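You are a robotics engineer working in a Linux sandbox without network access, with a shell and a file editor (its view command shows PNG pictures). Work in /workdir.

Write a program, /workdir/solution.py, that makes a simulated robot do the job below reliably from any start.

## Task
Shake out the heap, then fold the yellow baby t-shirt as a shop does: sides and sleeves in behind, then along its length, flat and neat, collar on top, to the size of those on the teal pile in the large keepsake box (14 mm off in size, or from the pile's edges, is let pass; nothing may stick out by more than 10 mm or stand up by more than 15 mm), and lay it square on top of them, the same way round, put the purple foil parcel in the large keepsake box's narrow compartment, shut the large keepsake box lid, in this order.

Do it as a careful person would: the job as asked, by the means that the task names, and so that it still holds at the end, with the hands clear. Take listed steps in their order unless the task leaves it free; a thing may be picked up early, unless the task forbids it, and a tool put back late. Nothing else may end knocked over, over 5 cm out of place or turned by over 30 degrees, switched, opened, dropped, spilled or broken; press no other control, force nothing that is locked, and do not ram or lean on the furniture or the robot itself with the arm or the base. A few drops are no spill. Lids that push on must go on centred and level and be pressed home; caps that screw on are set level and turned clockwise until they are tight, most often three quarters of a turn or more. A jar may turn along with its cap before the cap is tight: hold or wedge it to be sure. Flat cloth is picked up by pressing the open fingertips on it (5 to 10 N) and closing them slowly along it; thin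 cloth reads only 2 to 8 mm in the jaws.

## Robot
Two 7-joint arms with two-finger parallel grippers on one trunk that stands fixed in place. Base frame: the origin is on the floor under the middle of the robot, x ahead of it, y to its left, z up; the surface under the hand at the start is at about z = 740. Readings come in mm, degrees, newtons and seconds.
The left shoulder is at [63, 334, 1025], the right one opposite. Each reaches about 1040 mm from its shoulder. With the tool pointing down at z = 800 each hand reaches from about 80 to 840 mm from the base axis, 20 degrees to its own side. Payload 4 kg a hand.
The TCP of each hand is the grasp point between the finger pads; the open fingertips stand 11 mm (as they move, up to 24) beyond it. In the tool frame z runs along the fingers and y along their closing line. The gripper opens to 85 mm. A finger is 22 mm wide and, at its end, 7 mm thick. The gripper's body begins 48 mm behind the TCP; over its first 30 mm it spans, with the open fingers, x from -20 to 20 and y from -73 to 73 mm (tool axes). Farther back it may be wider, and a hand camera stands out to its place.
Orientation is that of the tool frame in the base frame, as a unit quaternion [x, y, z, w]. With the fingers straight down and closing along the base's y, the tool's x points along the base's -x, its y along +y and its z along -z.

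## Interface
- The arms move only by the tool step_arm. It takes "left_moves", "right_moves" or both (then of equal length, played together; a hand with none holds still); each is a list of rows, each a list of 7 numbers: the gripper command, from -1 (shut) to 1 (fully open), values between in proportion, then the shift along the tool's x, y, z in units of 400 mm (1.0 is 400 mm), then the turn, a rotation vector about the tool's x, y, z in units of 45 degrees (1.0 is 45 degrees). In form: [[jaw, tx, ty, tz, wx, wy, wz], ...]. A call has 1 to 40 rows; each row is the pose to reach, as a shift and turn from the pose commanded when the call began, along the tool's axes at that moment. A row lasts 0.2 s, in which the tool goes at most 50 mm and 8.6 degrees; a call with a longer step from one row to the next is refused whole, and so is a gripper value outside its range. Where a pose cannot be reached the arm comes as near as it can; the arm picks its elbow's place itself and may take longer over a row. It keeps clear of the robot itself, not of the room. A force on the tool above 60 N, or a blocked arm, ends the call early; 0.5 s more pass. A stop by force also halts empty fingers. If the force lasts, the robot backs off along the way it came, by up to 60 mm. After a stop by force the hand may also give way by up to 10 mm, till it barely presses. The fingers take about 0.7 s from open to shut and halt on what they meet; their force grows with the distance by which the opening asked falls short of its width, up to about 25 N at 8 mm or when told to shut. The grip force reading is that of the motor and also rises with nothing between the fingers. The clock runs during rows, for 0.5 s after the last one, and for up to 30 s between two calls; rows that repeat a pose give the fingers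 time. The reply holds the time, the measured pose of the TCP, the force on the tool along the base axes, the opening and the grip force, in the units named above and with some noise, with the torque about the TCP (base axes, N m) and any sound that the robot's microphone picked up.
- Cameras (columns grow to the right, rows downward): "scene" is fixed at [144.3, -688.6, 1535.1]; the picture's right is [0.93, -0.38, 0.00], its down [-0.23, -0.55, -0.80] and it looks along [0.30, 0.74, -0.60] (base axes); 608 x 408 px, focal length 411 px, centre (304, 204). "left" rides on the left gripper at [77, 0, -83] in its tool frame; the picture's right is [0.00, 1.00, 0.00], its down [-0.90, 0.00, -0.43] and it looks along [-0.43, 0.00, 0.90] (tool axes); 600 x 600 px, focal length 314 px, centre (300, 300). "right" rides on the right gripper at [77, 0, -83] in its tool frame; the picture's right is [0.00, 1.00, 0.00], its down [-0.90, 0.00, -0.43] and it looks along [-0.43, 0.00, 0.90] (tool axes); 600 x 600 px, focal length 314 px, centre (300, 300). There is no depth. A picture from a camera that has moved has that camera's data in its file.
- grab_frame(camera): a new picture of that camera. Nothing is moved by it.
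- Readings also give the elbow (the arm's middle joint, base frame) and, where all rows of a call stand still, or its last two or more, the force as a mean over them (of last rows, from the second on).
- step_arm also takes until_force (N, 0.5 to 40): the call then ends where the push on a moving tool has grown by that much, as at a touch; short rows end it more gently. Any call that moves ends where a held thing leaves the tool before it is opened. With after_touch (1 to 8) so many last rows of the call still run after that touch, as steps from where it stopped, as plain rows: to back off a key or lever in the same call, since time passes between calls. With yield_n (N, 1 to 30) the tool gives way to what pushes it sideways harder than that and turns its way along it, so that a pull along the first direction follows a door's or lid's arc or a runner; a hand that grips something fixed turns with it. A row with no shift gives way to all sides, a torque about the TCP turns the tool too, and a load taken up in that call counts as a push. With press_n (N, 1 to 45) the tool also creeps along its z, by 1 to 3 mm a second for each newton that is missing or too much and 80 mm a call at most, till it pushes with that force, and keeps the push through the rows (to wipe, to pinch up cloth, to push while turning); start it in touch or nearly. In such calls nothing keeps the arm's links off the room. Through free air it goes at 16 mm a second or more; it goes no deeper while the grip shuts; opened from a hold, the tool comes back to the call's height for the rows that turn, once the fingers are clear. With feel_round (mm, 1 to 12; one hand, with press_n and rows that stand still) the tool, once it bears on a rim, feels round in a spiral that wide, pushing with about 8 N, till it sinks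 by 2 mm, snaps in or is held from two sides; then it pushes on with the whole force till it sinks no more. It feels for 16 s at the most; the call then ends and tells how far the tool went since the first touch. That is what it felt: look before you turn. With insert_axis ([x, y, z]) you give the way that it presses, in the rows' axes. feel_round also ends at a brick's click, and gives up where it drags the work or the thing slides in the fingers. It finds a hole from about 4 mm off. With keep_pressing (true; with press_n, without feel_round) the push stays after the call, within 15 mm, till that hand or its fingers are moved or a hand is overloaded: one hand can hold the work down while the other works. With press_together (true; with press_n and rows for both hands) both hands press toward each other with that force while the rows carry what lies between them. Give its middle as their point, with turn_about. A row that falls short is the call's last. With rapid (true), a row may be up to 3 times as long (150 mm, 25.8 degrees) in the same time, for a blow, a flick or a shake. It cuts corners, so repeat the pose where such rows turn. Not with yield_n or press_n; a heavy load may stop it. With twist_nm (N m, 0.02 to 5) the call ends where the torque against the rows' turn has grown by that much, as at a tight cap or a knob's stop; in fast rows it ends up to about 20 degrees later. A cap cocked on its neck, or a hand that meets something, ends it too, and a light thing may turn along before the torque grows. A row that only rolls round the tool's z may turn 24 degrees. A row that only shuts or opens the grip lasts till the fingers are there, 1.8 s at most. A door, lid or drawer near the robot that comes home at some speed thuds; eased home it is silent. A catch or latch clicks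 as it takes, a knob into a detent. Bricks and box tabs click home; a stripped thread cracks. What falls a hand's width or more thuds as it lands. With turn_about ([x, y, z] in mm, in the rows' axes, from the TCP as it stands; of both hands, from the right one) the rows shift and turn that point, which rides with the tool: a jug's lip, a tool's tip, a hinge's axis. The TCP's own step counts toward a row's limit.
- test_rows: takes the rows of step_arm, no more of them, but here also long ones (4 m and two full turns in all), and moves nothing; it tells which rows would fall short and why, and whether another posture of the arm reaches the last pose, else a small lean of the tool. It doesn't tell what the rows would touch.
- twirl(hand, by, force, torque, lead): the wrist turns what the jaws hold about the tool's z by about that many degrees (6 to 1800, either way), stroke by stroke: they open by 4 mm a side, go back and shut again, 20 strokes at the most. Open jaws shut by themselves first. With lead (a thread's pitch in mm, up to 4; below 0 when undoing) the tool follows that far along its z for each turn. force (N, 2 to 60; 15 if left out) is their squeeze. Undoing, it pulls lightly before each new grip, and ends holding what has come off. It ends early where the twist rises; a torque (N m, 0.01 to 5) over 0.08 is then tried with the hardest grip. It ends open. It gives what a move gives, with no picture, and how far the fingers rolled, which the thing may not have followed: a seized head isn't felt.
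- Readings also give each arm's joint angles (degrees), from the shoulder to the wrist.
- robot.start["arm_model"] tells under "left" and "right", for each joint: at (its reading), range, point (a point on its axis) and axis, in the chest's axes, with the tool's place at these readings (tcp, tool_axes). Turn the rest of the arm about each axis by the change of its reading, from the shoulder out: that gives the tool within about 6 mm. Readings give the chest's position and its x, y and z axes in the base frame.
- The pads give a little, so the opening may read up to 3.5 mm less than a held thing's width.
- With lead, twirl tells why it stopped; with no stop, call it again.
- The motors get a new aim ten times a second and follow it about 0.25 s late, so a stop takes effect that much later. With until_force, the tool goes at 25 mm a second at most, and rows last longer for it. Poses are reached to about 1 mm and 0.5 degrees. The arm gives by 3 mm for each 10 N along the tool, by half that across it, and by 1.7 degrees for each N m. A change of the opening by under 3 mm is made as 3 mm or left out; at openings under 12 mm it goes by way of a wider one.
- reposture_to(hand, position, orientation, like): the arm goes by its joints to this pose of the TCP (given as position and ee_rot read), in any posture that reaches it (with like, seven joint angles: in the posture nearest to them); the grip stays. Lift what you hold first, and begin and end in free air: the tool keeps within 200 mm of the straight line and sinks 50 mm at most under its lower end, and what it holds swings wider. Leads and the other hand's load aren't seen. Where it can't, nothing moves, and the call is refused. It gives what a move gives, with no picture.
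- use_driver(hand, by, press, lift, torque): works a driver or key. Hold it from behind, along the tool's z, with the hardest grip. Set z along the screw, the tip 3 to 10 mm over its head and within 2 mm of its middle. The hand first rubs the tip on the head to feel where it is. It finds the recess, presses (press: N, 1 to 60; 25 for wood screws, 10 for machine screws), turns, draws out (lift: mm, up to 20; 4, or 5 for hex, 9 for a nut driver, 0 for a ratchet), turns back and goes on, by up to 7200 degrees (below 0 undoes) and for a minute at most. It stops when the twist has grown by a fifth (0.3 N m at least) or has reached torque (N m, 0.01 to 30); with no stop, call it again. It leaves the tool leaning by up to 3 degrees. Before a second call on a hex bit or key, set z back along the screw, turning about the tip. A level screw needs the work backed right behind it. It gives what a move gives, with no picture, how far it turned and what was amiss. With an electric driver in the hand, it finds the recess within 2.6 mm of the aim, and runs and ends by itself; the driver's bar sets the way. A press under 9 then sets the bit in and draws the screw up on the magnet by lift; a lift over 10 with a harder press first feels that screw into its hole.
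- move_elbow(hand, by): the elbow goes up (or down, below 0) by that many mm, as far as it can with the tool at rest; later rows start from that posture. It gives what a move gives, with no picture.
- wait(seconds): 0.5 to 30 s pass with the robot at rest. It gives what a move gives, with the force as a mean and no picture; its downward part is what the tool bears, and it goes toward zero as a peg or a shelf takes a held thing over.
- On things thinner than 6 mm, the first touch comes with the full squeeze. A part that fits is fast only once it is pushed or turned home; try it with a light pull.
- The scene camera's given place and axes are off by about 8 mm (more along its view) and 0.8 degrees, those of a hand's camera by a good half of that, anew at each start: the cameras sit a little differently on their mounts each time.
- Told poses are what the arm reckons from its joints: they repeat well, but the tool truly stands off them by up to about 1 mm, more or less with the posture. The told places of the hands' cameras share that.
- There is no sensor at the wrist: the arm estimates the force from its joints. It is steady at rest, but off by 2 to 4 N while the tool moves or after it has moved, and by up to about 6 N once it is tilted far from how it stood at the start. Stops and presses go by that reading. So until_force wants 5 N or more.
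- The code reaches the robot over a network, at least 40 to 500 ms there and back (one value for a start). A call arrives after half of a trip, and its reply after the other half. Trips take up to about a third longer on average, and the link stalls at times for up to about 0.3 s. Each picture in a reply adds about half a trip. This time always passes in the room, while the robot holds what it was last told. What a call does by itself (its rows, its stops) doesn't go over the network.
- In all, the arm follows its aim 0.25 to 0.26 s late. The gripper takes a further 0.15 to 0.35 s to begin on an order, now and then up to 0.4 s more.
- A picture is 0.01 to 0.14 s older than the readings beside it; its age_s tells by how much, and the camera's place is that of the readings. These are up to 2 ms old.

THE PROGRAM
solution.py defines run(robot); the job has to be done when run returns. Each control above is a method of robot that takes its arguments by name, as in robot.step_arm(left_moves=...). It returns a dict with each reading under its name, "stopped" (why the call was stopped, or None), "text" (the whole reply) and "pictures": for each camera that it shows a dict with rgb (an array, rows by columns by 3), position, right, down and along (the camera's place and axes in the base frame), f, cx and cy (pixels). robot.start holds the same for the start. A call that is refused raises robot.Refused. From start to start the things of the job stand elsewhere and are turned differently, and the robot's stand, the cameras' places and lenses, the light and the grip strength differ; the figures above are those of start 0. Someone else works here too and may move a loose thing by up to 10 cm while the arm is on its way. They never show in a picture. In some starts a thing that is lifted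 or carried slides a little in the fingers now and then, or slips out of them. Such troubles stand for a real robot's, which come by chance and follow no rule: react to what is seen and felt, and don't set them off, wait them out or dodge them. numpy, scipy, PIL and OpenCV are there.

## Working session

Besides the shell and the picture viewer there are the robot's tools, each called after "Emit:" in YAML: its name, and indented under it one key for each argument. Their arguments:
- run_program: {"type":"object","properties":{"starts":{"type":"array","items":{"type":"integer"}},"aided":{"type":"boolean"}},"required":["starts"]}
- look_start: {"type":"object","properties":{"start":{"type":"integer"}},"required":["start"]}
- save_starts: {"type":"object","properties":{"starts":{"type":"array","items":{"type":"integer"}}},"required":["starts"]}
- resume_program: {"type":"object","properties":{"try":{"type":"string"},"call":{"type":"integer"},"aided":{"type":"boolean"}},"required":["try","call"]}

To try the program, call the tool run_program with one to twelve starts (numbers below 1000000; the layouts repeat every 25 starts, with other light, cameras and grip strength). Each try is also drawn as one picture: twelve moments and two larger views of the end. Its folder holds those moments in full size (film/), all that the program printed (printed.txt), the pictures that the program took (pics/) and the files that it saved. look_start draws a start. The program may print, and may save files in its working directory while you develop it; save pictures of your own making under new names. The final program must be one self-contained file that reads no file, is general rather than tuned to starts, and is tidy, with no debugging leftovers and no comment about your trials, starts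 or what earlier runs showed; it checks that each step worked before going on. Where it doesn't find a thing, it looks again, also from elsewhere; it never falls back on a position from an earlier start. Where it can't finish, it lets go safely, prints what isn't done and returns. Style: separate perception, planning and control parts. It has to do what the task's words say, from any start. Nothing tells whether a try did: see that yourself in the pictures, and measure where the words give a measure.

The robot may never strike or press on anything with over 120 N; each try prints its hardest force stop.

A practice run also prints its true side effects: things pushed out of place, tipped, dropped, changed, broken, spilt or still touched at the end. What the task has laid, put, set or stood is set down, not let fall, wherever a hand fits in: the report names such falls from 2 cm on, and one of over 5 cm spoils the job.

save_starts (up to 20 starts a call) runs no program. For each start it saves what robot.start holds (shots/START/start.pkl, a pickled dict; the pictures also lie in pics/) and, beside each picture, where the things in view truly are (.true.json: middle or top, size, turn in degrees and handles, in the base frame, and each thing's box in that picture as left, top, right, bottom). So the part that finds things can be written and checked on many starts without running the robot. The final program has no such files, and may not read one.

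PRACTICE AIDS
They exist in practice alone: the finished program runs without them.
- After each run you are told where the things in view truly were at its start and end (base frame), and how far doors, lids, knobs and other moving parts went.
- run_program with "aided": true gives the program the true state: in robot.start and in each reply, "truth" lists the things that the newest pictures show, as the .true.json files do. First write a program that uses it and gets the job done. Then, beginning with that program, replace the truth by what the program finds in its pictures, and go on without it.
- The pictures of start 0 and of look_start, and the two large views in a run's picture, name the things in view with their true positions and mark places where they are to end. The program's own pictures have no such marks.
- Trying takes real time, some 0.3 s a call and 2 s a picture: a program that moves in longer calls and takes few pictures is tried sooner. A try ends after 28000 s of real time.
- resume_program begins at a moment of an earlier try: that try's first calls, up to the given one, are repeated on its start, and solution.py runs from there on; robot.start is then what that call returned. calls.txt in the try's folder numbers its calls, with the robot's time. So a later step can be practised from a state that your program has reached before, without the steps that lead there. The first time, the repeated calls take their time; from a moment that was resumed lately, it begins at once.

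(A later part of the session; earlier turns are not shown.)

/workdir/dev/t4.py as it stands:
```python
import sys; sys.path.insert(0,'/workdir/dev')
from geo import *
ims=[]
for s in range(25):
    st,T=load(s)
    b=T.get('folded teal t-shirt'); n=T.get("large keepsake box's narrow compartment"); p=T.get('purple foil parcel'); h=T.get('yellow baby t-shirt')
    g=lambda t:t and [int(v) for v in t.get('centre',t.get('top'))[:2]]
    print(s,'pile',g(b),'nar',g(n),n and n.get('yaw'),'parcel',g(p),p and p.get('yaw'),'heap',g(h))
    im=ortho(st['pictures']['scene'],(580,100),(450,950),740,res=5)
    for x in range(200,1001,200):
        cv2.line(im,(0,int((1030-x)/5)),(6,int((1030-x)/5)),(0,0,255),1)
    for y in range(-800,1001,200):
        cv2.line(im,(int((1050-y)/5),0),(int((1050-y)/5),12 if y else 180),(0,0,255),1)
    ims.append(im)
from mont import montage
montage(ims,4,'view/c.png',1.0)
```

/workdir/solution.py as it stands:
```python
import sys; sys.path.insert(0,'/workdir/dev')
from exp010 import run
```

```bash
cd /workdir && cat src/p3_move.py && cat dev/build.py && cat dev/fake.py
```

```text
# ======================================================================================
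# Control
# ======================================================================================

class Hands:
    """Drives the arms along poses and keeps track of what they were last told."""

    def __init__(self, robot, planner):
        self.robot, self.planner, self.reading = robot, planner, robot.start
        self.pose = {hand: self.measured(hand) for hand in HANDS}
        self.opening = {hand: min(self.width(hand), WIDE_OPEN) for hand in HANDS}
        self.mount = {hand: np.zeros(6) for hand in HANDS}

    def width(self, hand):
        return self.reading[hand + '_gripper_width']

    def holds_cloth(self, hand):
        return self.width(hand) > .9

    def measured(self, hand):
        axes = Rotation.from_quat(self.reading[hand + '_ee_rot']).as_matrix()
        tip = np.array(self.reading[hand + '_position']) + TIP * axes[:, 2]
        found = pose(tip, 0., np.degrees(np.arccos(np.clip(-axes[2, 2], -1., 1.))), bearing(axes[:, 2]))
        unrolled = tool_axes(found)
        found[3] = np.degrees(np.arctan2(-axes[:, 0] @ unrolled[:, 1], axes[:, 0] @ unrolled[:, 0]))
        roll = self.planner.arms[hand].facing(found) - SIDE[hand] * self.reading[hand + '_joint angles'][6]
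        found[3] = roll + wrap(found[3] - roll)
        return found

    def look(self, hand):
        return Picture(self.robot.grab_frame(camera=hand)['pictures'][hand], self.mount[hand])

    def play(self, tracks, **options):
        """Run rows of (pose, opening); returns whether a wanted touch ended them."""
        count = max(map(len, tracks.values()))
        tracks = {hand: rows + rows[-1:] * (count - len(rows)) for hand, rows in tracks.items()}
        for first in range(0, count, 40):
            batch = {hand: rows[first:first + 40] for hand, rows in tracks.items()}
            moves = {hand + '_moves': [self.row(hand, *row) for row in rows] for hand, rows in batch.items()}
            try:
                self.reading = self.robot.step_arm(**moves, **options)
            except self.robot.Refused as refusal:
                raise Setback(f'a move was refused: {refusal}') from refusal
            for hand, rows in batch.items():
                self.pose[hand], self.opening[hand] = rows[-1]
            astray = max(length(self.measured(hand)[:3] - self.pose[hand][:3]) for hand in batch) > 15.
            if self.reading['stopped'] or astray:
                self.pose.update({hand: self.measured(hand) for hand in batch})
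                if 'until_force' in options and self.reading['stopped']:
                    return True
                raise Setback(f"a move ended early: {self.reading['stopped'] or 'out of reach'}")
        return False

    def row(self, hand, goal, opening):
        here, there = tool_axes(self.pose[hand]), tool_axes(goal)
        shift = (goal[:3] - TIP * there[:, 2] - self.pose[hand][:3] + TIP * here[:, 2]) @ here
        turn = Rotation.from_matrix(here.T @ there).as_rotvec(degrees=True)
        return np.r_[np.clip(2 * opening / WIDE_OPEN - 1., -1., 1.), shift / 400., turn / 45.].tolist()

    def tracks(self, ways, pace=45., opening=None):
        """Rows through the hands' waypoints, which they pass together."""
        ways = {hand: [self.pose[hand], *way] for hand, way in ways.items()}
        tracks = {hand: [] for hand in ways}
        for k in range(min(map(len, ways.values())) - 1):
            count = max(row_count(way[k], way[k + 1], pace) for way in ways.values())
            for hand, way in ways.items():
                width = self.opening[hand] if opening is None else opening
                tracks[hand] += [(way[k] + (way[k + 1] - way[k]) * (i + 1) / count, width) for i in range(count)]
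        return tracks

    def follow(self, ways, pace=45., opening=None, **options):
        return self.play(self.tracks(ways, pace, opening), **options)

    def carry(self, ways, slack=(0., 0., 0., 0., 14., 14.), pace=40.):
        """Follow waypoints, bent by their slack as far as reach and clearance need it."""
        count = len(next(iter(ways.values())))
        given = np.array([[self.pose[hand], *ways.get(hand, [self.pose[hand]] * count)] for hand in HANDS])
        slacks = np.zeros_like(given)
        slacks[[hand in ways for hand in HANDS], 1:] = slack
        eased, short = self.planner.ease(given, slacks, self.opening)
        if short > 16.:
            raise Setback('there is no free way for the hands')
        self.follow({hand: eased[i, 1:] for i, hand in enumerate(HANDS) if hand in ways}, pace)

    def travel(self, goals, opening=None):
        """Go to the goals by a free way."""
        goals = {hand: self.planner.arms[hand].unwound(goal) for hand, goal in goals.items()}
        widths = {hand: self.opening[hand] if opening is None or hand not in goals else opening for hand in HANDS}
        ways, short = self.planner.route(self.pose, goals, widths)
        if short > 12.:
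            raise Setback('there is no free way for the hands')
        self.follow({hand: ways[i, 1:] for i, hand in enumerate(HANDS) if hand in goals}, 48., opening)

    def reposture(self, hand, goal):
        arm = self.planner.arms[hand]
        goal = arm.unwound(goal)
        axes = tool_axes(goal)
        try:
            self.reading = self.robot.reposture_to(
                hand=hand, position=(goal[:3] - TIP * axes[:, 2]).tolist(),
                orientation=Rotation.from_matrix(axes).as_quat().tolist(),
                like=[float(q) for q in arm.elbow_up_joints(goal)])
        except self.robot.Refused as refusal:
            raise Setback(f'a change of posture was refused: {refusal}') from refusal
        self.pose[hand] = self.measured(hand) if self.reading['stopped'] else goal

    def set_jaws(self, hands, opening):
        self.play({hand: [(self.pose[hand], opening)] for hand in hands})

    def wait(self, seconds):
        self.reading = self.robot.wait(seconds=seconds)

    def touch_down(self, hand, depth, force=6.):
        """Lower a hand till it touches something; returns its tip's height, or None."""
        touched = self.follow({hand: [shifted(self.pose[hand], -depth * UP)]}, 3., until_force=force)
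        return self.measured(hand)[2] if touched else None

    def pinch(self, goals, opening=40., press=3.5):
        """From just above the goals, press the open fingertips on the cloth and shut them along it."""
        def low(goal, width, above=0.):
            corner = 11. * np.sin(np.radians(length(goal[4:])))
            return shifted(goal, tool_axes(goal)[:, 2] * (TIP - finger_reach(width)) + (corner - press + above) * UP)

        tracks = self.tracks({hand: [low(goal, opening, 26.)] for hand, goal in goals.items()}, 40., opening)
        for hand, goal in goals.items():
            tracks[hand] += [(low(goal, opening, above), opening) for above in (14., 7., 3., 0., 0.)]
            tracks[hand] += [(low(goal, width), width) for width in (.68 * opening, 14., 0., 0.)]
        self.play(tracks)
        return all(self.holds_cloth(hand) for hand in goals)

    def shake(self, direction):
        """Flap what both hands hold."""
        swing = [50., 50., -50., 50., -50., 50., 0., 0.]
        self.play({hand: [(shifted(self.pose[hand], d * direction), 0.) for d in swing] for hand in HANDS}, rapid=True)

    def release(self, hands, opening, onward=np.zeros(3), rise=60.):
        """Open the jaws and draw them off the cloth, first a little along it."""
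        tracks = {}
        for hand in hands:
            here = self.pose[hand]
            way = [0 * UP, .6 * onward + 3. * UP, onward + rise / 2 * UP, onward + rise * UP]
            tracks[hand] = [(shifted(here, by), opening) for by in way]
        self.play(tracks)
import glob,sys
parts=sorted(glob.glob('/workdir/src/p[0-9]*.py'))
src=''.join(open(p).read() for p in parts)
open('/workdir/dev/S.py','w').write(src)
if len(sys.argv)>1:
    extra=open(sys.argv[1]).read() if sys.argv[1]!='final' else ''
    open('/workdir/solution.py','w').write(src+extra)
import sys,os,pickle,numpy as np
sys.path.insert(0,'/workdir/dev')
from kin import Kin
from scipy.spatial.transform import Rotation as Rot
class Fake:
    class Refused(Exception): pass
    def __init__(s,n,truth):
        s.start=pickle.load(open(f'/workdir/shots/{n%25}/start.pkl','rb')); s.K={h:Kin(s.start,h) for h in('left','right')}
        s.q={h:np.array(s.start[h+'_joint angles']) for h in s.K}; s.w={h:85 for h in s.K}; s.t=0; s.truth=truth; s.n=0
        s.p={h:np.array(s.start[h+'_position']) for h in s.K}; s.R={h:Rot.from_quat(s.start[h+'_ee_rot']) for h in s.K}
        s.start['truth']=truth(0); s.mind=1e9
    def reply(s,text=''):
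        r=dict(t=s.t,stopped=None,text=text)
        for h in s.K:
            r.update({h+'_position':s.p[h].tolist(),h+'_ee_rot':s.R[h].as_quat().tolist(),h+'_ft_force':[0,0,0],h+'_gripper_width':s.w[h],h+'_grip_force':0,h+'_joint angles':s.q[h].tolist()})
        return r
    def gap(s):
        pts=[]
        for h in s.K:
            p,R,P,A=s.K[h].fk(s.q[h]); S,E,W=P[1],P[3],P[5]; u=np.linspace(0,1,9)[:,None]; z=R[:,2]
            c=np.vstack([S+(E-S)*u,E+(W-E)*u,W+(p-70*z-W)*u,[p+R@[77,0,-83]],[p+10*z]]); pts.append((c,np.r_[[50]*9,[46]*9,[45]*9,25,15]))
        return (np.linalg.norm(pts[0][0][:,None]-pts[1][0],axis=2)-pts[0][1][:,None]-pts[1][1]).min()
    def step_arm(s,left_moves=None,right_moves=None,rapid=False,**k):
        M={h:m for h,m in(('left',left_moves),('right',right_moves)) if m}; p0=dict(s.p); R0=dict(s.R); g=1e9; bad=None
        for i in range(len(next(iter(M.values())))):
            for h,m in M.items():
                r=np.array(m[i]); p=p0[h]+R0[h].apply(r[1:4]*400); R=R0[h]*Rot.from_rotvec(r[4:]*45,degrees=True)
                f=3 if rapid else 1
                if np.linalg.norm(p-s.p[h])>50*f or np.degrees((s.R[h].inv()*R).magnitude())>8.6*f: print('TOO LONG',h,i,p,s.p[h])
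                s.q[h],ok=s.K[h].ik(p,R.as_matrix(),s.q[h],iters=12,margin=.5); s.p[h]=p; s.R[h]=R; s.w[h]=(r[0]+1)*42.5
                if not ok and bad is None: bad=(h,i,p.round(),s.q[h].round())
            g=min(g,s.gap()); s.t+=.2
        s.t+=1; s.n+=1
        if bad: print('  call',s.n,'UNREACHABLE',bad)
        if g<15: print('  call',s.n,'gap',round(g),s.p)
        return s.reply()
    def reposture_to(s,hand,position,orientation,like):
        s.q[hand]=np.array(like); s.p[hand]=np.array(position); s.R[hand]=Rot.from_quat(orientation); return s.reply()
    def grab_frame(s,camera):
        r=s.reply(); r['pictures']={camera:None}; r['truth']=s.truth(1); return r
```

```bash
cd /workdir && cat dev/ctl.py && cat dev/exp007.py && cat dev/exp010.py && cat dev/kin.py && cat dev/sv.py dev/geo.py dev/show.py dev/mont.py
```

```text
import numpy as np, time, json, pickle, os, re
from scipy.spatial.transform import Rotation as Rot
from kin import Kin
np.set_printoptions(precision=1,suppress=True,linewidth=200)
HANDS=('left','right'); TIP=24.0
def print(*a,**k):
    with open('log.txt','a') as f: f.write(' '.join(str(x) for x in a)+'\n')
def runno(): return int(os.path.basename(os.getcwd()).split('_')[0])
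def wrap(a): return (a+180)%360-180
def hdir(a): return np.array([np.cos(np.radians(a)),np.sin(np.radians(a)),0.])
def azim(v): return np.degrees(np.arctan2(v[1],v[0]))
def P(p,psi,lean=0.,ld=0.): return np.r_[p,psi,lean*hdir(ld)[:2]].astype(float)
def rot(x): return Rot.from_rotvec([x[5],-x[4],0],degrees=True)*Rot.from_euler('z',x[3]+180,degrees=True)*Rot.from_quat([0,1,0,0])
def tcp(x): return x[:3]-TIP*rot(x).apply([0,0,1])
def up(x,dz): return x+np.array([0,0,dz,0,0,0])
def at(x,p): return np.r_[p,x[3:]]
def J(mm): return float(np.clip(mm/42.5-1,-1,1))
def ext(w): return 24-13*(w/85)**2.6
def startno(): return int(re.search(r'start(\d+)',os.getcwd()).group(1))
class Arms:
    def __init__(s,robot):
        s.r=robot; s.last=robot.start; s.t0=time.time()
        st=robot.start if 'arm_model' in robot.start else pickle.load(open('/workdir/shots/0/start.pkl','rb'))
        s.K={h:Kin(st,h) for h in HANDS}
        s.w={h:(s.last[h+'_gripper_width'] if s.last[h+'_grip_force']<1.5 else 0.) for h in HANDS}
        s.x={}; s.sync()
    def q(s,h): return np.array(s.last[h+'_joint angles'])
    def measured(s,h):
        R=Rot.from_quat(s.last[h+'_ee_rot']); z=R.apply([0,0,1]); p=np.array(s.last[h+'_position'])+TIP*z
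        lean=np.degrees(np.arccos(np.clip(-z[2],-1,1))); x=P(p,0,lean,azim(z))
        x[3]=azim((Rot.from_rotvec([x[5],-x[4],0],degrees=True).inv()*R).apply([1,0,0]))
        phi=s.phi(h,x); g=phi+s.q(h)[6]*(1 if h=='right' else -1)
        x[3]=g+wrap(x[3]-g); return x
    def phi(s,h,x): return azim(x[:3]-333*rot(x).apply([0,0,1])-s.K[h].shoulder)
    def unwrap(s,h,x):
        x=np.array(x,float); phi=s.phi(h,x); x[3]=phi+wrap(x[3]-phi); return x
    def sync(s,hands=HANDS):
        for h in hands: s.x[h]=s.measured(h)
    def solve(s,h,x):
        sg=1 if h=='right' else -1; phi=s.phi(h,x)
        return s.K[h].ik(tcp(x),rot(x).as_matrix(),[sg*phi,35,0,70,0,70,sg*wrap(x[3]-phi)])
    def track(s,h,xs,q=None):
        q=s.q(h) if q is None else q
        for i,x in enumerate(xs):
            q,ok=s.K[h].ik(tcp(x),rot(x).as_matrix(),q,iters=12,margin=0.5)
            if not ok: return q,i
        return q,None
    def row(s,h,x,w):
        R0=rot(s.x[h]); d=R0.inv().apply(tcp(x)-tcp(s.x[h]))/400; r=(R0.inv()*rot(x)).as_rotvec(degrees=True)/45
        return [J(w)]+[float(v) for v in d]+[float(v) for v in r]
    def play(s,paths,**kw):
        n=max(len(v) for v in paths.values())
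        paths={h:list(v)+[v[-1]]*(n-len(v)) for h,v in paths.items()}
        for h,v in paths.items():
            q,bad=s.track(h,[x for x,_ in v])
            if bad is not None: print('   !! model: row',bad,'of',n,h,'unreachable',q,v[bad][0])
        for i in range(0,n,40):
            a={h+'_moves':[s.row(h,*x) for x in v[i:i+40]] for h,v in paths.items()}
            t=time.time(); s.last=s.r.step_arm(**a,**kw)
            short=[l for l in s.last['text'].split('\n') if 'reach' in l or 'sound' in l or 'short' in l or 'left the' in l]
            for h,v in paths.items(): s.x[h],s.w[h]=v[i:i+40][-1]
            s.log('step %d %s real %.0f'%(min(40,n-i),kw or '',time.time()-t),paths.keys())
            if short: print('   !!',short)
            if s.last['stopped'] or any('reach' in l for l in short):
                s.sync(paths.keys()); break
        return s.last
    def log(s,m,hands=HANDS):
        L=s.last
        print('[%.1f|%.0f] %s'%(L['t'],time.time()-s.t0,m),'STOP '+str(L['stopped']) if L['stopped'] else '',*['%s%s e%s F%s w%.1f g%.1f'%(h[0],s.measured(h),(s.measured(h)-s.x[h])[:3],L[h+'_ft_force'],L[h+'_gripper_width'],L[h+'_grip_force']) for h in hands],flush=True)
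    @staticmethod
    def count(a,b,speed,rspeed):
        ang=np.hypot(abs(b[3]-a[3]),np.linalg.norm(b[4:]-a[4:]))
        return int(max(1,np.ceil((np.linalg.norm(b[:3]-a[:3])+0.4*np.linalg.norm(b[4:]-a[4:]))/speed),np.ceil(ang*1.04/rspeed)))
    def rows(s,ways,speed=40,rspeed=7.5,w=None,hold=0):
        K=len(next(iter(ways.values()))); cur={h:s.x[h] for h in ways}; out={h:[] for h in ways}
        for k in range(K):
            n=max(s.count(cur[h],ways[h][k],speed,rspeed) for h in ways)
            for h in ways:
                ww=s.w[h] if w is None else (w.get(h,s.w[h]) if isinstance(w,dict) else w)
                out[h]+=[(cur[h]+(ways[h][k]-cur[h])*(i+1)/n,ww) for i in range(n)]; cur[h]=ways[h][k]
        return {h:v+[v[-1]]*hold for h,v in out.items()}
    def go(s,ways,speed=40,rspeed=7.5,w=None,hold=0,**kw): return s.play(s.rows(ways,speed,rspeed,w,hold),**kw)
    def repost(s,h,x):
        x=s.unwrap(h,x); q,ok=s.solve(h,x); t=time.time()
        s.last=s.r.reposture_to(hand=h,position=tcp(x).tolist(),orientation=rot(x).as_quat().tolist(),like=q.tolist())
        s.x[h]=x; s.log('reposture real %.0f'%(time.time()-t),[h]); print('     ',q,ok,s.q(h))
    def travel(s,ways,w=None,**kw):
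        ways={h:[s.unwrap(h,x) for x in v] for h,v in ways.items()}
        for h in ways:
            q,bad=s.track(h,[x for x,_ in s.rows({h:ways[h]})[h]])
            if bad is not None:
                k=max(0,len(ways[h])-2); s.repost(h,ways[h][k]); ways[h]=[ways[h][k]]*(k+1)+ways[h][k+1:]
        return s.go(ways,w=w,**kw)
    def pic(s,cam):
        s.lastpic=s.r.grab_frame(camera=cam); return s.lastpic['pictures'][cam]
    def truth(s,name,r=None):
        for t in (r or s.last).get('truth',[]):
            if t['name']==name: return t
    def shirt(s,cam):
        s.pic(cam); t=s.truth('yellow baby t-shirt',s.lastpic)
        print('      shirt',t and {k:t[k] for k in t if k not in('name','box')}); return t
    def pinch(s,goals,w=40,press=2.5,steps=(28,16,0),slide=None):
        """goals: pose with z = surface; hands stand above"""
        def low(x,ww,extra=0):
            lean=np.radians(np.linalg.norm(x[4:])); z=rot(x).apply([0,0,1])
            return at(x,x[:3]+z*(24-ext(ww))+[0,0,11*np.sin(lean)-press+extra])
        r=s.rows({h:[low(x,w,25)] for h,x in goals.items()},w=w)
        for h,x in goals.items():
            r[h]+=[(low(x,w,e),w) for e in (14,7,3,0,0)]
            for ww in steps:
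                sl=np.zeros(6)
                if slide: sl[:3]=slide[h]*(w-ww)/w
                r[h].append((low(x,ww)+sl,ww))
            r[h].append(r[h][-1])
        return s.play(r)
import sys,os; sys.path.insert(0,'/workdir/dev')
from ctl import *
E,YC=315,90
SG={'left':1,'right':-1}
SH=[(50,0,0),(50,0,0),(-50,0,0),(50,0,0),(-50,0,0),(50,0,0),(0,0,0),(0,0,0)]
def shake(A): A.play({h:[(at(A.x[h],A.x[h][:3]+d),0) for d in SH] for h in HANDS},rapid=True)
def look(A,tag):
    A.robot_tag=tag
    A.go({'left':[up(A.x['left'],70),P([E+190,YC,1060],0,20,0)],'right':[up(A.x['right'],70),P([E+60,YC-280,1000],60)]},w=40,speed=48)
    print('LOOK',tag,len(os.listdir('pics')) if os.path.exists('pics') else ''); return A.shirt('left')
def first(A):
    t=A.truth('yellow baby t-shirt'); c=np.array(t['centre']); hy=azim(np.array(t['neck'])-c)
    u,v=hdir(hy),hdir(hy+90)
    g=c+u*38-v*78; g[2]=741; psi=hy+100
    A.repost('right',P([g[0]-80,g[1],1080],psi)); A.repost('left',P([450,330,1080],-90))
    A.travel({'right':[P([g[0],g[1],900],psi)],'left':[P([450,300,1000],-90,45,-90)]},w={'right':40})
    A.pinch({'right':P(g,psi)},w=40)
    H=P([450,40,1290],90,55,70)
    A.go({'right':[P([g[0]-20,g[1],900],psi),P([430,g[1]+30,1200],psi,30,-10),P([400,-250,1290],60,55,40),H],
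          'left':[A.x['left'],P([450,300,1000],-90,60,-90),P([450,280,980],-90,80,-90),P([450,260,940],-90,90,-90)]},speed=48,hold=5)
    t=A.shirt('left'); o=np.array(t['own_corners']); tip=o[3]+[0,0,12]
    G=P(tip+[0,-20,0],-90,90,-90)
    A.go({'left':[at(G,G[:3]+[0,90,0]),G]},w=60,speed=30)
    A.play({'left':[(G,0)]*2})
    D=np.linalg.norm(A.x['left'][:3]-A.x['right'][:3]); print('D',D)
    A.go({h:[P([E+100,YC+SG[h]*D/2,1150],-90*SG[h],20,-90*SG[h])] for h in HANDS})
    shake(A)
    way=[(E+10,1100),(E+30,1030),(E+270,790),(E+320,765),(E+330,750)]
    A.go({h:[P([x,YC+SG[h]*D/2,z],-90*SG[h],10,-90*SG[h]) for x,z in way] for h in HANDS},speed=40)
    A.play({h:[(A.x[h],45)] for h in HANDS})
def second(A,t,turn,inset):
    o=np.array(t['own_corners'])[:2]; o=o[np.argsort(-o[:,1])]; o[:,2]=741
    ac=hdir(azim(o[0]-o[1])); a=azim(ac)-90; out=-hdir(a)
    G={'left':P(o[0]+out*inset-ac*3,a-90),'right':P(o[1]+out*inset+ac*3,a+90)}
    A.go({h:[up(G[h],60)] for h in HANDS},w=36,speed=48)
    A.pinch(G,w=36,steps=(24,14,0)); A.pic('left')
    D=np.linalg.norm(G['left'][:3]-G['right'][:3]); print('D',D)
    def both(way,**k): A.go({h:[P([x,YC+SG[h]*D/2,z],G[h][3]-a,l,0) for x,z,l in way] for h in HANDS},**k)
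    both([(E+130,900,0),(E+100,1130,10)]); shake(A)
    if turn: both([(E-30,1100,0),(E-30,950,0),(E+80,830,0),(E+320,775,0),(E+385,755,0),(E+400,746,0)])
    else: both([(E+460,1130,50),(E+450,1060,45),(E+150,800,10),(E+70,760,0),(E+50,746,0)])
    A.play({h:[(A.x[h],36)] for h in HANDS})
class Frame:
    def __init__(s,t):
        o=np.array(t['own_corners']); n=np.array(t['neck']); m=o[:2].mean(0)
        s.S=hdir(azim(m-n)); s.a=azim(s.S); s.o=n-12*s.S; s.o[2]=741
        if s.S[0]<0: s.a=wrap(s.a+180)
        s.T=hdir(s.a+90)
        c=np.array([s.st(p) for p in o]); s.hem=dict(zip(HANDS,c[:2][np.argsort(-c[:2,1])])); s.sl=dict(zip(HANDS,c[2:][np.argsort(-c[2:,1])]))
        print('frame',s.o,s.a,s.hem,s.sl)
    def st(s,p): return np.array([(p-s.o)@s.S,(p-s.o)@s.T])
    def p(s,a,b,z=0): return s.o+a*s.S+b*s.T+[0,0,z]
def arc(a,b,hf,z1):
    d=np.linalg.norm((b-a)[:2]); return [a+(b-a)*f+np.array([0,0,zz,0,0,0]) for f,zz in((.08,.22*d*hf),(.3,.42*d*hf),(.55,.46*d*hf),(.85,.25*d*hf+z1),(1,z1))]
def flip(A,moves,hf=1.,z1=7,w=32,speed=25):
    A.travel({h:[up(A.x[h],max(0,800-A.x[h][2])),up(a,60)] for h,(a,b) in moves.items()},w=w,speed=48)
    A.pinch({h:a for h,(a,b) in moves.items()},w=w,steps=(w*.65,14,0))
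    A.go({h:arc(a,b,hf,z1) for h,(a,b) in moves.items()},speed=speed)
    A.play({h:[(A.x[h],26)] for h in moves})
    A.go({h:[at(A.x[h],A.x[h][:3]+12*hdir(azim(b-a))+[0,0,3]),at(A.x[h],A.x[h][:3]+20*hdir(azim(b-a))+[0,0,60])] for h,(a,b) in moves.items()},speed=30)
W=77
def side(F,h,which,psi,lean=0,ld=0):
    g=SG[h]; s,t=(F.sl[h]+[14,-4*g]) if which=='sl' else (F.hem[h]+[-4,5*g])
    return P(F.p(s,t),F.a+psi,lean,F.a+ld),P(F.p(s,g*2*W-t+g*6),F.a+psi,lean,F.a+ld)
def away(A,h): A.go({h:[P([E+120,YC+SG[h]*300,950],0)]},speed=48)
def inbox(A):
    c=np.array([546,-295,784.]); return c,hdir(11),hdir(101),11
def run(robot):
    A=Arms(robot); V=startno()//25-13
    first(A); t=look(A,'lay1')
    second(A,t,V<8,[4,8][V%2]); t=look(A,'lay2'); F=Frame(t)
    c,U,Vv,ba=inbox(A)
    if V<8:
        if V<2:
            away(A,'left'); flip(A,{'right':side(F,'right','sl',0)}); A.pic('scene'); away(A,'right')
            flip(A,{'left':side(F,'left','sl',0)}); t=look(A,'sleeves'); F.hem=Frame(t).hem
            flip(A,{h:side(F,h,'hem',0,20,-20*SG[h]*0) for h in ['left']}); away(A,'left'); flip(A,{h:side(F,h,'hem',0,20,0) for h in ['right']})
        elif V<4:
            away(A,'left'); flip(A,{'right':side(F,'right','hem',0,20,0)}); A.pic('scene'); flip(A,{'right':side(F,'right','sl',0)}); look(A,'right')
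            flip(A,{'left':side(F,'left','hem',0,20,0)}); flip(A,{'left':side(F,'left','sl',0)})
        else:
            flip(A,{'right':side(F,'right','sl',90,40,90),'left':side(F,'right','hem',0,10,0)},hf=[1,.7][V%2]); look(A,'right')
            flip(A,{'right':side(F,'left','sl',90,35,90),'left':side(F,'left','hem',0)},hf=[1,.7][V%2])
        t=look(A,'sides'); L=np.mean([F.hem[h][0] for h in HANDS])+13
        def pair(s,tt,z=0,ln=20): return {h:P(F.p(s,SG[h]*tt,z),F.a-90*SG[h],ln,F.a-90*SG[h]) for h in HANDS}
        def pairo(s,tt,z=0,ln=20): return {h:P(F.p(s,SG[h]*tt,z),F.a+90*SG[h],ln,F.a-90*SG[h]) for h in HANDS}
        def pair(s,tt,z=0,ln=20): return {h:P(F.p(s,SG[h]*tt,z),F.a-90*SG[h],ln,F.a-90*SG[h]) for h in HANDS}
        if V<6:
            a,b=pair(L-8,62,1,25),pair(20,62,0,25)
            flip(A,{h:(a[h],b[h]) for h in HANDS},hf=.9,z1=10,speed=35)
        else:
            a,b=pair(20,62,0,25),pair(L-28,62,0,25)
            flip(A,{h:(a[h],b[h]) for h in HANDS},hf=.9,z1=10,speed=35,w=40)
        t=look(A,'half')
        s0={0:20,1:16,2:L/2-10,3:L/2-6,4:24,5:14,6:L-30,7:L-24}[V]; G=pair(s0,62,3,25)
        A.go({h:[up(G[h],70)] for h in HANDS},w=44,speed=48); A.pinch(G,w=44,steps=(30,18,0)); A.pic('left')
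        def bx(u,z,ln=0): return {h:P(c+u*U+SG[h]*62*Vv+[0,0,z],ba-90*SG[h],25,ba-90*SG[h])+np.r_[0,0,0,0,ln*U[:2]] for h in HANDS}
        mid=F.p(L/4 if V<6 else L*3/4,0)
        lift=[{h:at(G[h],G[h][:3]+(mid-F.p(s0,0))*f+[0,0,z]) for h in HANDS} for f,z in((.2,50),(1,170),(1,280))]
        if V in(2,3): way=lift+[bx(40,240,20),bx(75,190,25),bx(65,160,25),bx(-10,100,20),bx(-60,45,20),bx(-76,20,20)]
        else: way=lift+[bx(-80,240,10),bx(-80,160,10),bx(0,100,15),bx(50,45,20),bx(66,20,20)]
        A.go({h:[w[h] for w in way] for h in HANDS},speed=35); A.pic('scene')
    else:
        def under(h,ps,ds,hh):
            g=SG[h]; G={k:P(F.p(ps[k][0],g*W),F.a+ps[k][1],ps[k][2],F.a+ps[k][1]) for k in HANDS}
            A.go({k:[up(G[k],60)] for k in HANDS},w=30,speed=48); A.pinch(G,w=30,steps=(20,14,0))
            way=[(-10,30),(-30,hh*.8),(-30,hh),(ds*.5,hh*.5),(ds-15,25),(ds,6)]
            A.go({k:[at(G[k],G[k][:3]+g*F.T*d+[0,0,z]) for d,z in way] for k in HANDS},speed=30)
            A.play({k:[(A.x[k],24)] for k in HANDS})
            A.go({k:[at(A.x[k],A.x[k][:3]+g*F.T*14+[0,0,2]),at(A.x[k],A.x[k][:3]+g*F.T*20+[0,0,50])] for k in HANDS})
        L=np.mean([F.hem[h][0] for h in HANDS])+13
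        sa=[36,46][V%2]; hh=[140,110][V//2%2]
        under('left',{'left':(sa,0,15),'right':(L-16,0,0)},70,hh); t=look(A,'left'); F=Frame2(t,F)
        under('right',{'left':(sa,0,15),'right':(L-16,0,0)},70,hh); t=look(A,'sides'); F=Frame2(t,F)
        G={h:P(F.p(L/2,SG[h]*60,1),F.a-90*SG[h],25,F.a-90*SG[h]) for h in HANDS}
        A.go({h:[up(G[h],70)] for h in HANDS},w=36,speed=48); A.pinch(G,w=36,steps=(24,14,0))
        def bx(u,z,ln=0): return {h:P(c+u*U+SG[h]*60*Vv+[0,0,z],ba-90*SG[h],25,ba-90*SG[h])+np.r_[0,0,0,0,ln*U[:2]] for h in HANDS}
        way=[{h:up(G[h],z) for h in HANDS} for z in(100,290)]+[bx(40,250,20),bx(75,195,25),bx(65,160,25),bx(-10,100,20),bx(-60,45,25),bx(-76,16,30)]
        A.go({h:[w[h] for w in way[:3]] for h in HANDS},speed=35); A.pic('scene')
        A.go({h:[w[h] for w in way[3:]] for h in HANDS},speed=30); A.pic('scene')
    A.play({h:[(A.x[h],30)] for h in HANDS})
    A.go({h:[at(A.x[h],A.x[h][:3]+[-10,0,90])] for h in HANDS})
    A.go({'left':[P([400,200,1000],-60)],'right':[P(c-90*U+[0,0,240],ba)]},w=60,speed=48)
    t=A.shirt('right'); A.pic('scene')
def Frame2(t,F):
    n=np.array(t['neck']); d=n-12*F.S-F.o; d[2]=0; F.o=F.o+d; return F
import sys,os; sys.path.insert(0,'/workdir/dev')
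from ctl import *
def run(robot):
    A=Arms(robot); T={}; rec=[]
    def pic(c,tag):
        A.pic(c); r=A.lastpic
        for t in r.get('truth',[]): T.setdefault(t['name'],t)
        rec.append(dict(tag=tag,cam=c,reply={k:v for k,v in r.items() if k!='pictures'},pic=r['pictures'][c]))
    for t in robot.start['truth']: T.setdefault(t['name'],t)
    A.repost('right',P([400,-400,1230],0,12,0)); A.repost('left',P([400,330,1230],0,12,0))
    pic('right','A'); pic('left','A'); pic('scene','A')
    A.go({'right':[P([450,-400,1150],-80,10,0)],'left':[P([450,330,1150],80,10,0)]},speed=48)
    pic('right','B'); pic('left','B')
    A.go({'right':[P([450,-300,1150],80,10,0)],'left':[P([450,200,1150],-80,10,0)]},speed=48)
    pic('right','C'); pic('left','C')
    n=T["large keepsake box's narrow compartment"]; a=n['yaw']+90; c=np.array(n['top'])+101*hdir(a+90); c[2]=1080
    p=np.array(T['purple foil parcel']['centre'])
    A.travel({'right':[P(c-40*hdir(a),a,15,a)],'left':[P([p[0],p[1],930],azim(p-[63,334,0]),10,azim(p-[63,334,0]))]})
    pic('right','box'); pic('left','parcel'); pic('scene','B')
    h=np.array(T['yellow baby t-shirt']['centre'])
    A.go({'right':[P([h[0]-60,h[1],1100],0,10,0),P([h[0]-10,h[1],960],0,5,0)]},speed=48); pic('right','heap')
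    A.go({'right':[P([h[0]-10,h[1],960],60,5,0)]},speed=48); pic('right','heap2')
    pickle.dump(dict(rec=rec,T=T,start=robot.start),open('survey.pkl','wb'))
import numpy as np
from scipy.spatial.transform import Rotation as Rot
def skew(a): return np.array([[0,-a[2],a[1]],[a[2],0,-a[0]],[-a[1],a[0],0]])
def rotvec(R):
    v=np.array([R[2,1]-R[1,2],R[0,2]-R[2,0],R[1,0]-R[0,1]])/2; s=np.linalg.norm(v); c=(np.trace(R)-1)/2
    if c<-0.99: return Rot.from_matrix(R).as_rotvec()
    return v*(np.arctan2(s,c)/s) if s>1e-9 else v
class Kin:
    def __init__(s,start,hand):
        m=start['arm_model'][hand]; C=np.array(start['chest axes'],float).T; o=np.array(start['chest position'],float)
        s.at=np.array(m['at']); s.lo,s.hi=np.array(m['range']).T
        s.pt=np.array(m['point'])@C.T+o; ax=np.array(m['axis'])@C.T; s.ax=ax/np.linalg.norm(ax,axis=1)[:,None]
        s.tcp=C@np.array(m['tcp'])+o; s.R0=Rot.from_matrix(C@np.array(m['tool_axes']).T).as_matrix()
        s.K=[skew(a) for a in s.ax]; s.K2=[k@k for k in s.K]; s.shoulder=s.pt[1]; s.hand=hand
    def fk(s,q):
        d=np.radians(np.asarray(q)-s.at); R=np.eye(3); t=np.zeros(3); P=np.empty((7,3)); A=np.empty((7,3))
        for i in range(7):
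            P[i]=R@s.pt[i]+t; A[i]=R@s.ax[i]
            R=R@(np.eye(3)+np.sin(d[i])*s.K[i]+(1-np.cos(d[i]))*s.K2[i]); t=P[i]-R@s.pt[i]
        return R@s.tcp+t,R@s.R0,P,A
    def ik(s,p,R,q,iters=40,margin=3):
        q=np.array(q,float)
        for it in range(iters):
            p0,R0,P,A=s.fk(q); e=np.r_[(p-p0)/300,rotvec(R@R0.T)]
            n=np.linalg.norm(e)
            if n<5e-4: break
            Jm=np.vstack([np.cross(A,p0-P).T/300,A.T]); e=e*min(1,0.4/n)
            free=np.ones(7)
            for _ in range(3):
                Jf=Jm*free; dq=np.degrees(Jf.T@np.linalg.solve(Jf@Jf.T+1e-3*np.eye(6),e))
                stuck=((q>=s.hi-margin-1e-6)&(dq>0))|((q<=s.lo+margin+1e-6)&(dq<0))
                if not stuck.any(): break
                free[stuck]=0
            q=np.clip(q+dq,s.lo+margin,s.hi-margin)
        return q,n<3e-3
import pickle,glob,numpy as np,sys
sys.path.insert(0,'/workdir/dev')
from mont import montage
def survey(n): 
    d=pickle.load(open(glob.glob(f'/workdir/runs/*_start{n}/survey.pkl')[0],'rb')); d['p']={(r['cam'],r['tag']):r['pic'] for r in d['rec']}; return d
if __name__=='__main__':
    d=survey(int(sys.argv[1]))
    montage([r['pic']['rgb'][...,::-1].copy() for r in d['rec']],4,'view/a.png',.66,[r['cam']+r['tag'] for r in d['rec']])
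import numpy as np, cv2, pickle, json
def project(p,P):
    P=np.asarray(P,float)-np.asarray(p['position'])
    z=P@np.asarray(p['along'])
    return np.stack([p['cx']+p['f']*(P@np.asarray(p['right']))/z,p['cy']+p['f']*(P@np.asarray(p['down']))/z],-1)
def backproject(p,uv,z):
    uv=np.asarray(uv,float)
    d=np.asarray(p['along'])+((uv[...,:1]-p['cx'])/p['f'])*np.asarray(p['right'])+((uv[...,1:2]-p['cy'])/p['f'])*np.asarray(p['down'])
    o=np.asarray(p['position'])
    return o+d*((z-o[2])/d[...,2:3])
def ortho(p,c,half,z,res=1.0,yaw=0):
    # picture with +x (rotated by yaw) up, +y left
    hx,hy=(half,half) if np.isscalar(half) else half
    a=np.arange(hx,-hx,-res); b=np.arange(hy,-hy,-res)
    A,B=np.meshgrid(a,b,indexing='ij')
    cs,sn=np.cos(np.radians(yaw)),np.sin(np.radians(yaw))
    P=np.stack([c[0]+cs*A-sn*B,c[1]+sn*A+cs*B,np.full_like(A,z)],-1)
    uv=project(p,P).astype(np.float32)
    return cv2.remap(np.ascontiguousarray(p['rgb'][...,::-1]),uv[...,0]-.5,uv[...,1]-.5,cv2.INTER_CUBIC)
def load(s):
    st=pickle.load(open(f'/workdir/shots/{s}/start.pkl','rb'))
    T={}
    for c in ['scene','left','right']:
        for t in json.load(open(f'/workdir/shots/{s}/pics/000_{c}.true.json'))['things']:
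            T.setdefault(t['name'],t)
    return st,T
def loadpic(f):
    p=json.load(open(f[:-4]+'.json')); p['rgb']=cv2.imread(f)[...,::-1].copy(); 
    for k in ['position','right','down','along']: p[k]=np.array(p[k])
    return p
import numpy as np,cv2
from S import *
def topview(pic,centre,half=150,res=.75):
    c=Chart(Frame(np.array(centre,float),0.),half,half,res)
    im=pic.sample(pic.rgb,c.points).clip(0,255).astype(np.uint8)[...,::-1].transpose(1,0,2)[::-1,::-1].copy()
    n=im.shape[0]
    def px(p): return (int(round(n-1-(p[1]-centre[1]+half)/res)),int(round(n-1-(p[0]-centre[0]+half)/res)))
    return im,px
import cv2,numpy as np,sys
def montage(files,cols,out,scale=1.0,labels=None):
    ims=[]
    for i,f in enumerate(files):
        im=cv2.imread(f) if isinstance(f,str) else f
        im=cv2.resize(im,None,fx=scale,fy=scale,interpolation=cv2.INTER_AREA if scale<1 else cv2.INTER_CUBIC)
        lab=labels[i] if labels else (f if isinstance(f,str) else str(i))
        cv2.putText(im,str(lab)[-40:],(3,14),cv2.FONT_HERSHEY_SIMPLEX,0.45,(0,0,255),1)
        ims.append(im)
    h=max(i.shape[0] for i in ims); w=max(i.shape[1] for i in ims)
    rows=(len(ims)+cols-1)//cols
    M=np.zeros((rows*h,cols*w,3),np.uint8)
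    for i,im in enumerate(ims):
        M[i//cols*h:i//cols*h+im.shape[0],i%cols*w:i%cols*w+im.shape[1]]=im
    cv2.imwrite(out,M)
if __name__=='__main__':
    montage(sys.argv[4:],int(sys.argv[2]),sys.argv[1],float(sys.argv[3]))
```

```bash
cd /workdir && python3 dev/t4.py && ls shots/0 shots/0/pics && cat shots/0/pics/*scene.true.json | head -c 3000 && ls runs | tr '\n' ' ' | head -c 1500
```

```text
0 pile [511, 16] nar [505, -117] -94.0 parcel [548, 708] 36.0 heap [531, -338]
1 pile None nar [547, -316] -107.0 parcel [514, 462] -50.0 heap [590, -591]
2 pile None nar [616, -281] -85.0 parcel [560, 490] -177.0 heap [479, -527]
3 pile None nar [497, -208] -117.0 parcel [482, 519] -99.0 heap [444, -505]
4 pile None nar [626, -361] -82.0 parcel [555, 375] 124.0 heap [523, -605]
5 pile [513, -149] nar [577, -266] -63.0 parcel [464, 485] 50.0 heap [561, -514]
6 pile None nar [608, -382] -89.0 parcel [541, 458] -4.0 heap [478, -602]
7 pile None nar [602, -278] -78.0 parcel [579, 473] -36.0 heap [523, -474]
8 pile None nar [543, -525] -76.0 parcel [462, 224] 38.0 heap [476, -741]
9 pile None nar [597, -270] -97.0 parcel [591, 515] -88.0 heap [533, -493]
10 pile None nar [538, -173] -99.0 parcel [483, 579] 152.0 heap [488, -467]
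11 pile None nar [584, -511] -89.0 parcel [523, 241] 82.0 heap [557, -712]
12 pile None nar [667, -259] -81.0 parcel [630, 536] 161.0 heap [621, -508]
13 pile None nar [561, -326] -92.0 parcel [555, 499] 12.0 heap [458, -519]
14 pile [376, -317] nar [416, -444] -74.0 parcel [423, 278] 43.0 heap [399, -679]
15 pile None nar [613, -282] -92.0 parcel [625, 472] -156.0 heap [598, -505]
16 pile None nar [435, 44] -88.0 parcel [375, 814] -73.0 heap [347, -197]
17 pile None nar [465, -341] -111.0 parcel [484, 436] 119.0 heap [530, -593]
18 pile None nar [466, -255] -102.0 parcel [430, 560] -156.0 heap [500, -493]
19 pile None nar [555, -175] -74.0 parcel [493, 596] -172.0 heap [487, -445]
20 pile None nar [503, -279] -79.0 parcel [460, 544] -137.0 heap [417, -458]
21 pile None nar [568, -295] -94.0 parcel [522, 495] 97.0 heap [491, -549]
22 pile None nar [573, -426] -80.0 parcel [526, 393] -150.0 heap [473, -601]
23 pile None nar [636, -291] -69.0 parcel [586, 419] -58.0 heap [465, -517]
24 pile None nar [519, -205] -85.0 parcel [445, 520] 162.0 heap [495, -427]
shots/0:
pics
start.pkl

shots/0/pics:
000_left.json
000_left.png
000_left.true.json
000_right.json
000_right.png
000_right.true.json
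000_scene.json
000_scene.png
000_scene.true.json
{"time_s": 0.0, "things": [{"name": "yellow baby t-shirt", "centre": [531.0, -338.0, 772.0], "corners": [[462.0, -252.0, 746.0], [491.0, -423.0, 745.0], [596.0, -402.0, 742.0], [621.0, -265.0, 748.0]], "top_z": 849.0, "own_corners": [[484.0, -292.0, 742.0], [507.0, -327.0, 742.0], [501.0, -426.0, 745.0], [613.0, -280.0, 741.0]], "lies_open": 0.25, "neck": [594.0, -404.0, 749.0], "box": [366, 324, 464, 408]}, {"name": "purple foil parcel", "centre": [548.0, 708.0, 758.0], "size": [90.0, 40.0, 36.0], "yaw": 36.0, "tilt": 0, "foot_top_z": [740.0, 776.0], "box": [255, 127, 276, 145]}, {"name": "large keepsake box's narrow compartment", "top": [505.0, -117.0, 782.0], "size": [63.0, 230.0], "yaw": -94.0}, {"name": "large keepsake box lid", "centre": [668.0, -27.0, 942.0], "handles": [[689.0, -28.0, 1067.0]], "moves": "turns", "axis": [0.07, 1.0, 0.0], "pivot": [633.0, -24.0, 824.0], "now": 102.0, "shut_open": [0.0, 102.0], "box": [363, 123, 459, 272]}, {"name": "folded teal t-shirt", "centre": [511.0, 16.0, 774.0], "size": [163.0, 178.0, 20.0], "yaw": -94.0, "tilt": 0, "foot_top_z": [764.0, 784.0], "box": [297, 227, 371, 276]}]}003_start0 004_start17 004_start22 004_start4 004_start6 005_start104 005_start129 005_start154 005_start179 005_start204 005_start229 005_start254 005_start279 005_start29 005_start4 005_start54 005_start79 006_start122 006_start147 006_start172 006_start197 006_start222 006_start247 006_start272 006_start297 006_start322 006_start47 006_start72 006_start97 007_start347 007_start372 007_start397 007_start422 007_start447 007_start472 007_start497 007_start522 007_start547 007_start572 007_start597 007_start622 008_start397 009_start347 010_start1000 010_start1001 010_start1002 010_start1003 010_start1004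 010_start1005 010_start1006 010_start1007 010_start1008 010_start1009 010_start1010 010_start1011 
```

View /workdir/start0/pics/000_scene.png

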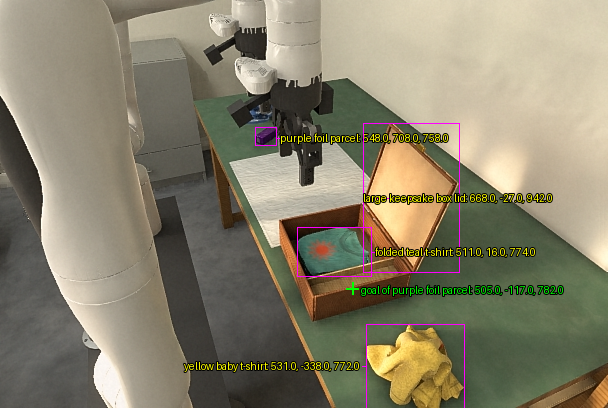

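```bash
cd /workdir && ls runs/007_start397 runs/007_start397/pics runs/007_start397/film && grep -n "shirt" runs/007_start397/log.txt | cut -c1-420 && cat runs/007_start397/printed.txt | tail -n 20 | cut -c1-400
```

```text
runs/007_start397:
calls.txt
film
film.png
log.txt
pics
printed.txt
solution.py

runs/007_start397/film:
00_0s.png
01_20s.png
02_46s.png
03_59s.png
04_76s.png
05_98s.png
06_109s.png
07_136s.png
08_154s.png
09_186s.png
10_221s.png
11_231s.png

runs/007_start397/pics:
000_left.json
000_left.png
000_right.json
000_right.png
000_scene.json
000_scene.png
010_left.json
010_left.png
021_left.json
021_left.png
025_left.json
025_left.png
034_left.json
034_left.png
043_scene.json
043_scene.png
052_left.json
052_left.png
067_left.json
067_left.png
077_left.json
077_left.png
081_left.json
081_left.png
083_scene.json
083_scene.png
087_right.json
087_right.png
088_scene.json
088_scene.png
8:      shirt {'centre': [432.0, 46.0, 1131.0], 'corners': [[357.0, 81.0, 989.0], [421.0, -40.0, 974.0], [519.0, 36.0, 1195.0], [415.0, 91.0, 962.0]], 'top_z': 1321.0, 'own_corners': [[425.0, -33.0, 968.0], [425.0, 74.0, 1089.0], [451.0, 36.0, 1288.0], [423.0, 80.0, 957.0]], 'lies_open': 0.13, 'neck': [504.0, 37.0, 1149.0]}
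18:      shirt {'centre': [561.0, 81.0, 752.0], 'corners': [[406.0, 189.0, 751.0], [417.0, -57.0, 754.0], [663.0, -79.0, 756.0], [668.0, 269.0, 744.0]], 'top_z': 790.0, 'own_corners': [[406.0, 189.0, 751.0], [421.0, -60.0, 746.0], [663.0, -74.0, 741.0], [669.0, 259.0, 744.0]], 'lies_open': 0.69, 'neck': [638.0, 95.0, 742.0]}
28:      shirt {'centre': [547.0, 84.0, 743.0], 'corners': [[465.0, 290.0, 748.0], [445.0, -88.0, 744.0], [733.0, -31.0, 745.0], [716.0, 222.0, 748.0]], 'top_z': 767.0, 'own_corners': [[716.0, 222.0, 748.0], [725.0, -26.0, 748.0], [453.0, -58.0, 755.0], [458.0, 281.0, 748.0]], 'lies_open': 0.98, 'neck': [388.0, 75.0, 742.0]}
43:      shirt {'centre': [555.0, 98.0, 746.0], 'corners': [[475.0, 285.0, 748.0], [387.0, 22.0, 742.0], [736.0, 28.0, 753.0], [732.0, 211.0, 747.0]], 'top_z': 777.0, 'own_corners': [[732.0, 211.0, 747.0], [710.0, 85.0, 758.0], [470.0, 68.0, 760.0], [467.0, 277.0, 748.0]], 'lies_open': 0.76, 'neck': [397.0, 69.0, 742.0]}
56:      shirt {'centre': [558.0, 86.0, 748.0], 'corners': [[403.0, 151.0, 748.0], [405.0, 14.0, 748.0], [740.0, 39.0, 744.0], [736.0, 177.0, 752.0]], 'top_z': 770.0, 'own_corners': [[740.0, 153.0, 746.0], [714.0, 94.0, 758.0], [483.0, 91.0, 754.0], [484.0, 41.0, 766.0]], 'lies_open': 0.54, 'neck': [397.0, 83.0, 742.0]}
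64:      shirt {'centre': [478.0, 84.0, 755.0], 'corners': [[365.0, 147.0, 755.0], [388.0, 17.0, 745.0], [553.0, 18.0, 759.0], [528.0, 159.0, 758.0]], 'top_z': 785.0, 'own_corners': [[369.0, 127.0, 757.0], [414.0, 34.0, 745.0], [487.0, 98.0, 753.0], [488.0, 48.0, 763.0]], 'lies_open': 0.27, 'neck': [405.0, 90.0, 742.0]}
71:      shirt {'centre': [513.0, -299.0, 801.0], 'corners': [[442.0, -244.0, 803.0], [461.0, -383.0, 816.0], [605.0, -343.0, 788.0], [599.0, -208.0, 794.0]], 'top_z': 825.0, 'own_corners': [[599.0, -208.0, 794.0], [577.0, -330.0, 786.0], [530.0, -276.0, 802.0], [523.0, -327.0, 804.0]], 'lies_open': 0.26, 'neck': [595.0, -274.0, 787.0]}
```

```bash
cd /workdir && python3 dev/mont.py view/a.png 3 0.75 runs/007_start397/pics/021_left.png runs/007_start397/pics/034_left.png runs/007_start397/pics/052_left.png runs/007_start397/pics/067_left.png runs/007_start397/pics/077_left.png runs/007_start397/pics/087_right.png; sed -n 1,75p runs/007_start397/log.txt | cut -c1-60 | awk 'NR%4==0'
```

```text
      [-0.6 10.5 -0.5 84.1  0.1 85.4 90.1] True [-0.2 10.3  
      shirt {'centre': [432.0, 46.0, 1131.0], 'corners': [[3
[49.4|297] step 10  real 31  l[ 415.5  252.  1150.7  -89.8  
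[63.2|420] step 15  real 19  l[ 505.3   90.3 1060.3    0.2  
[72.0|456] step 10  real 30  l[405.1 184.9 742.  -86.3   0.3
[84.7|579] step 23  real 55  l[714.3 211.6 746.4 -90.2   0.2
      shirt {'centre': [547.0, 84.0, 743.0], 'corners': [[46
[102.3|631] step 10  real 20  r[722.4 -29.9 745.9   4.2  20.
[112.0|678] step 8  real 3  r[466.7 -52.8 801.6   4.    0.2 
[122.9|757] step 3  real 10  r[458.2  73.1 808.2   4.2   0.2
[131.4|767] step 9  real 3  l[711.2 226.8 802.2   3.8  20.  
[142.5|805] step 3  real 8  l[719.9 109.3 808.    4.   20.  
[156.1|884] step 1  real 17  l[489.3  44.4 749.    4.    0.1
      shirt {'centre': [558.0, 86.0, 748.0], 'corners': [[40
[191.9|1056] step 1  real 9  l[391.3 137.1 751.3 -86.1   1.8
      shirt {'centre': [478.0, 84.0, 755.0], 'corners': [[36
[222.5|1251] step 1  real 21  l[ 464.7 -247.3  807.9  -78.8 
```

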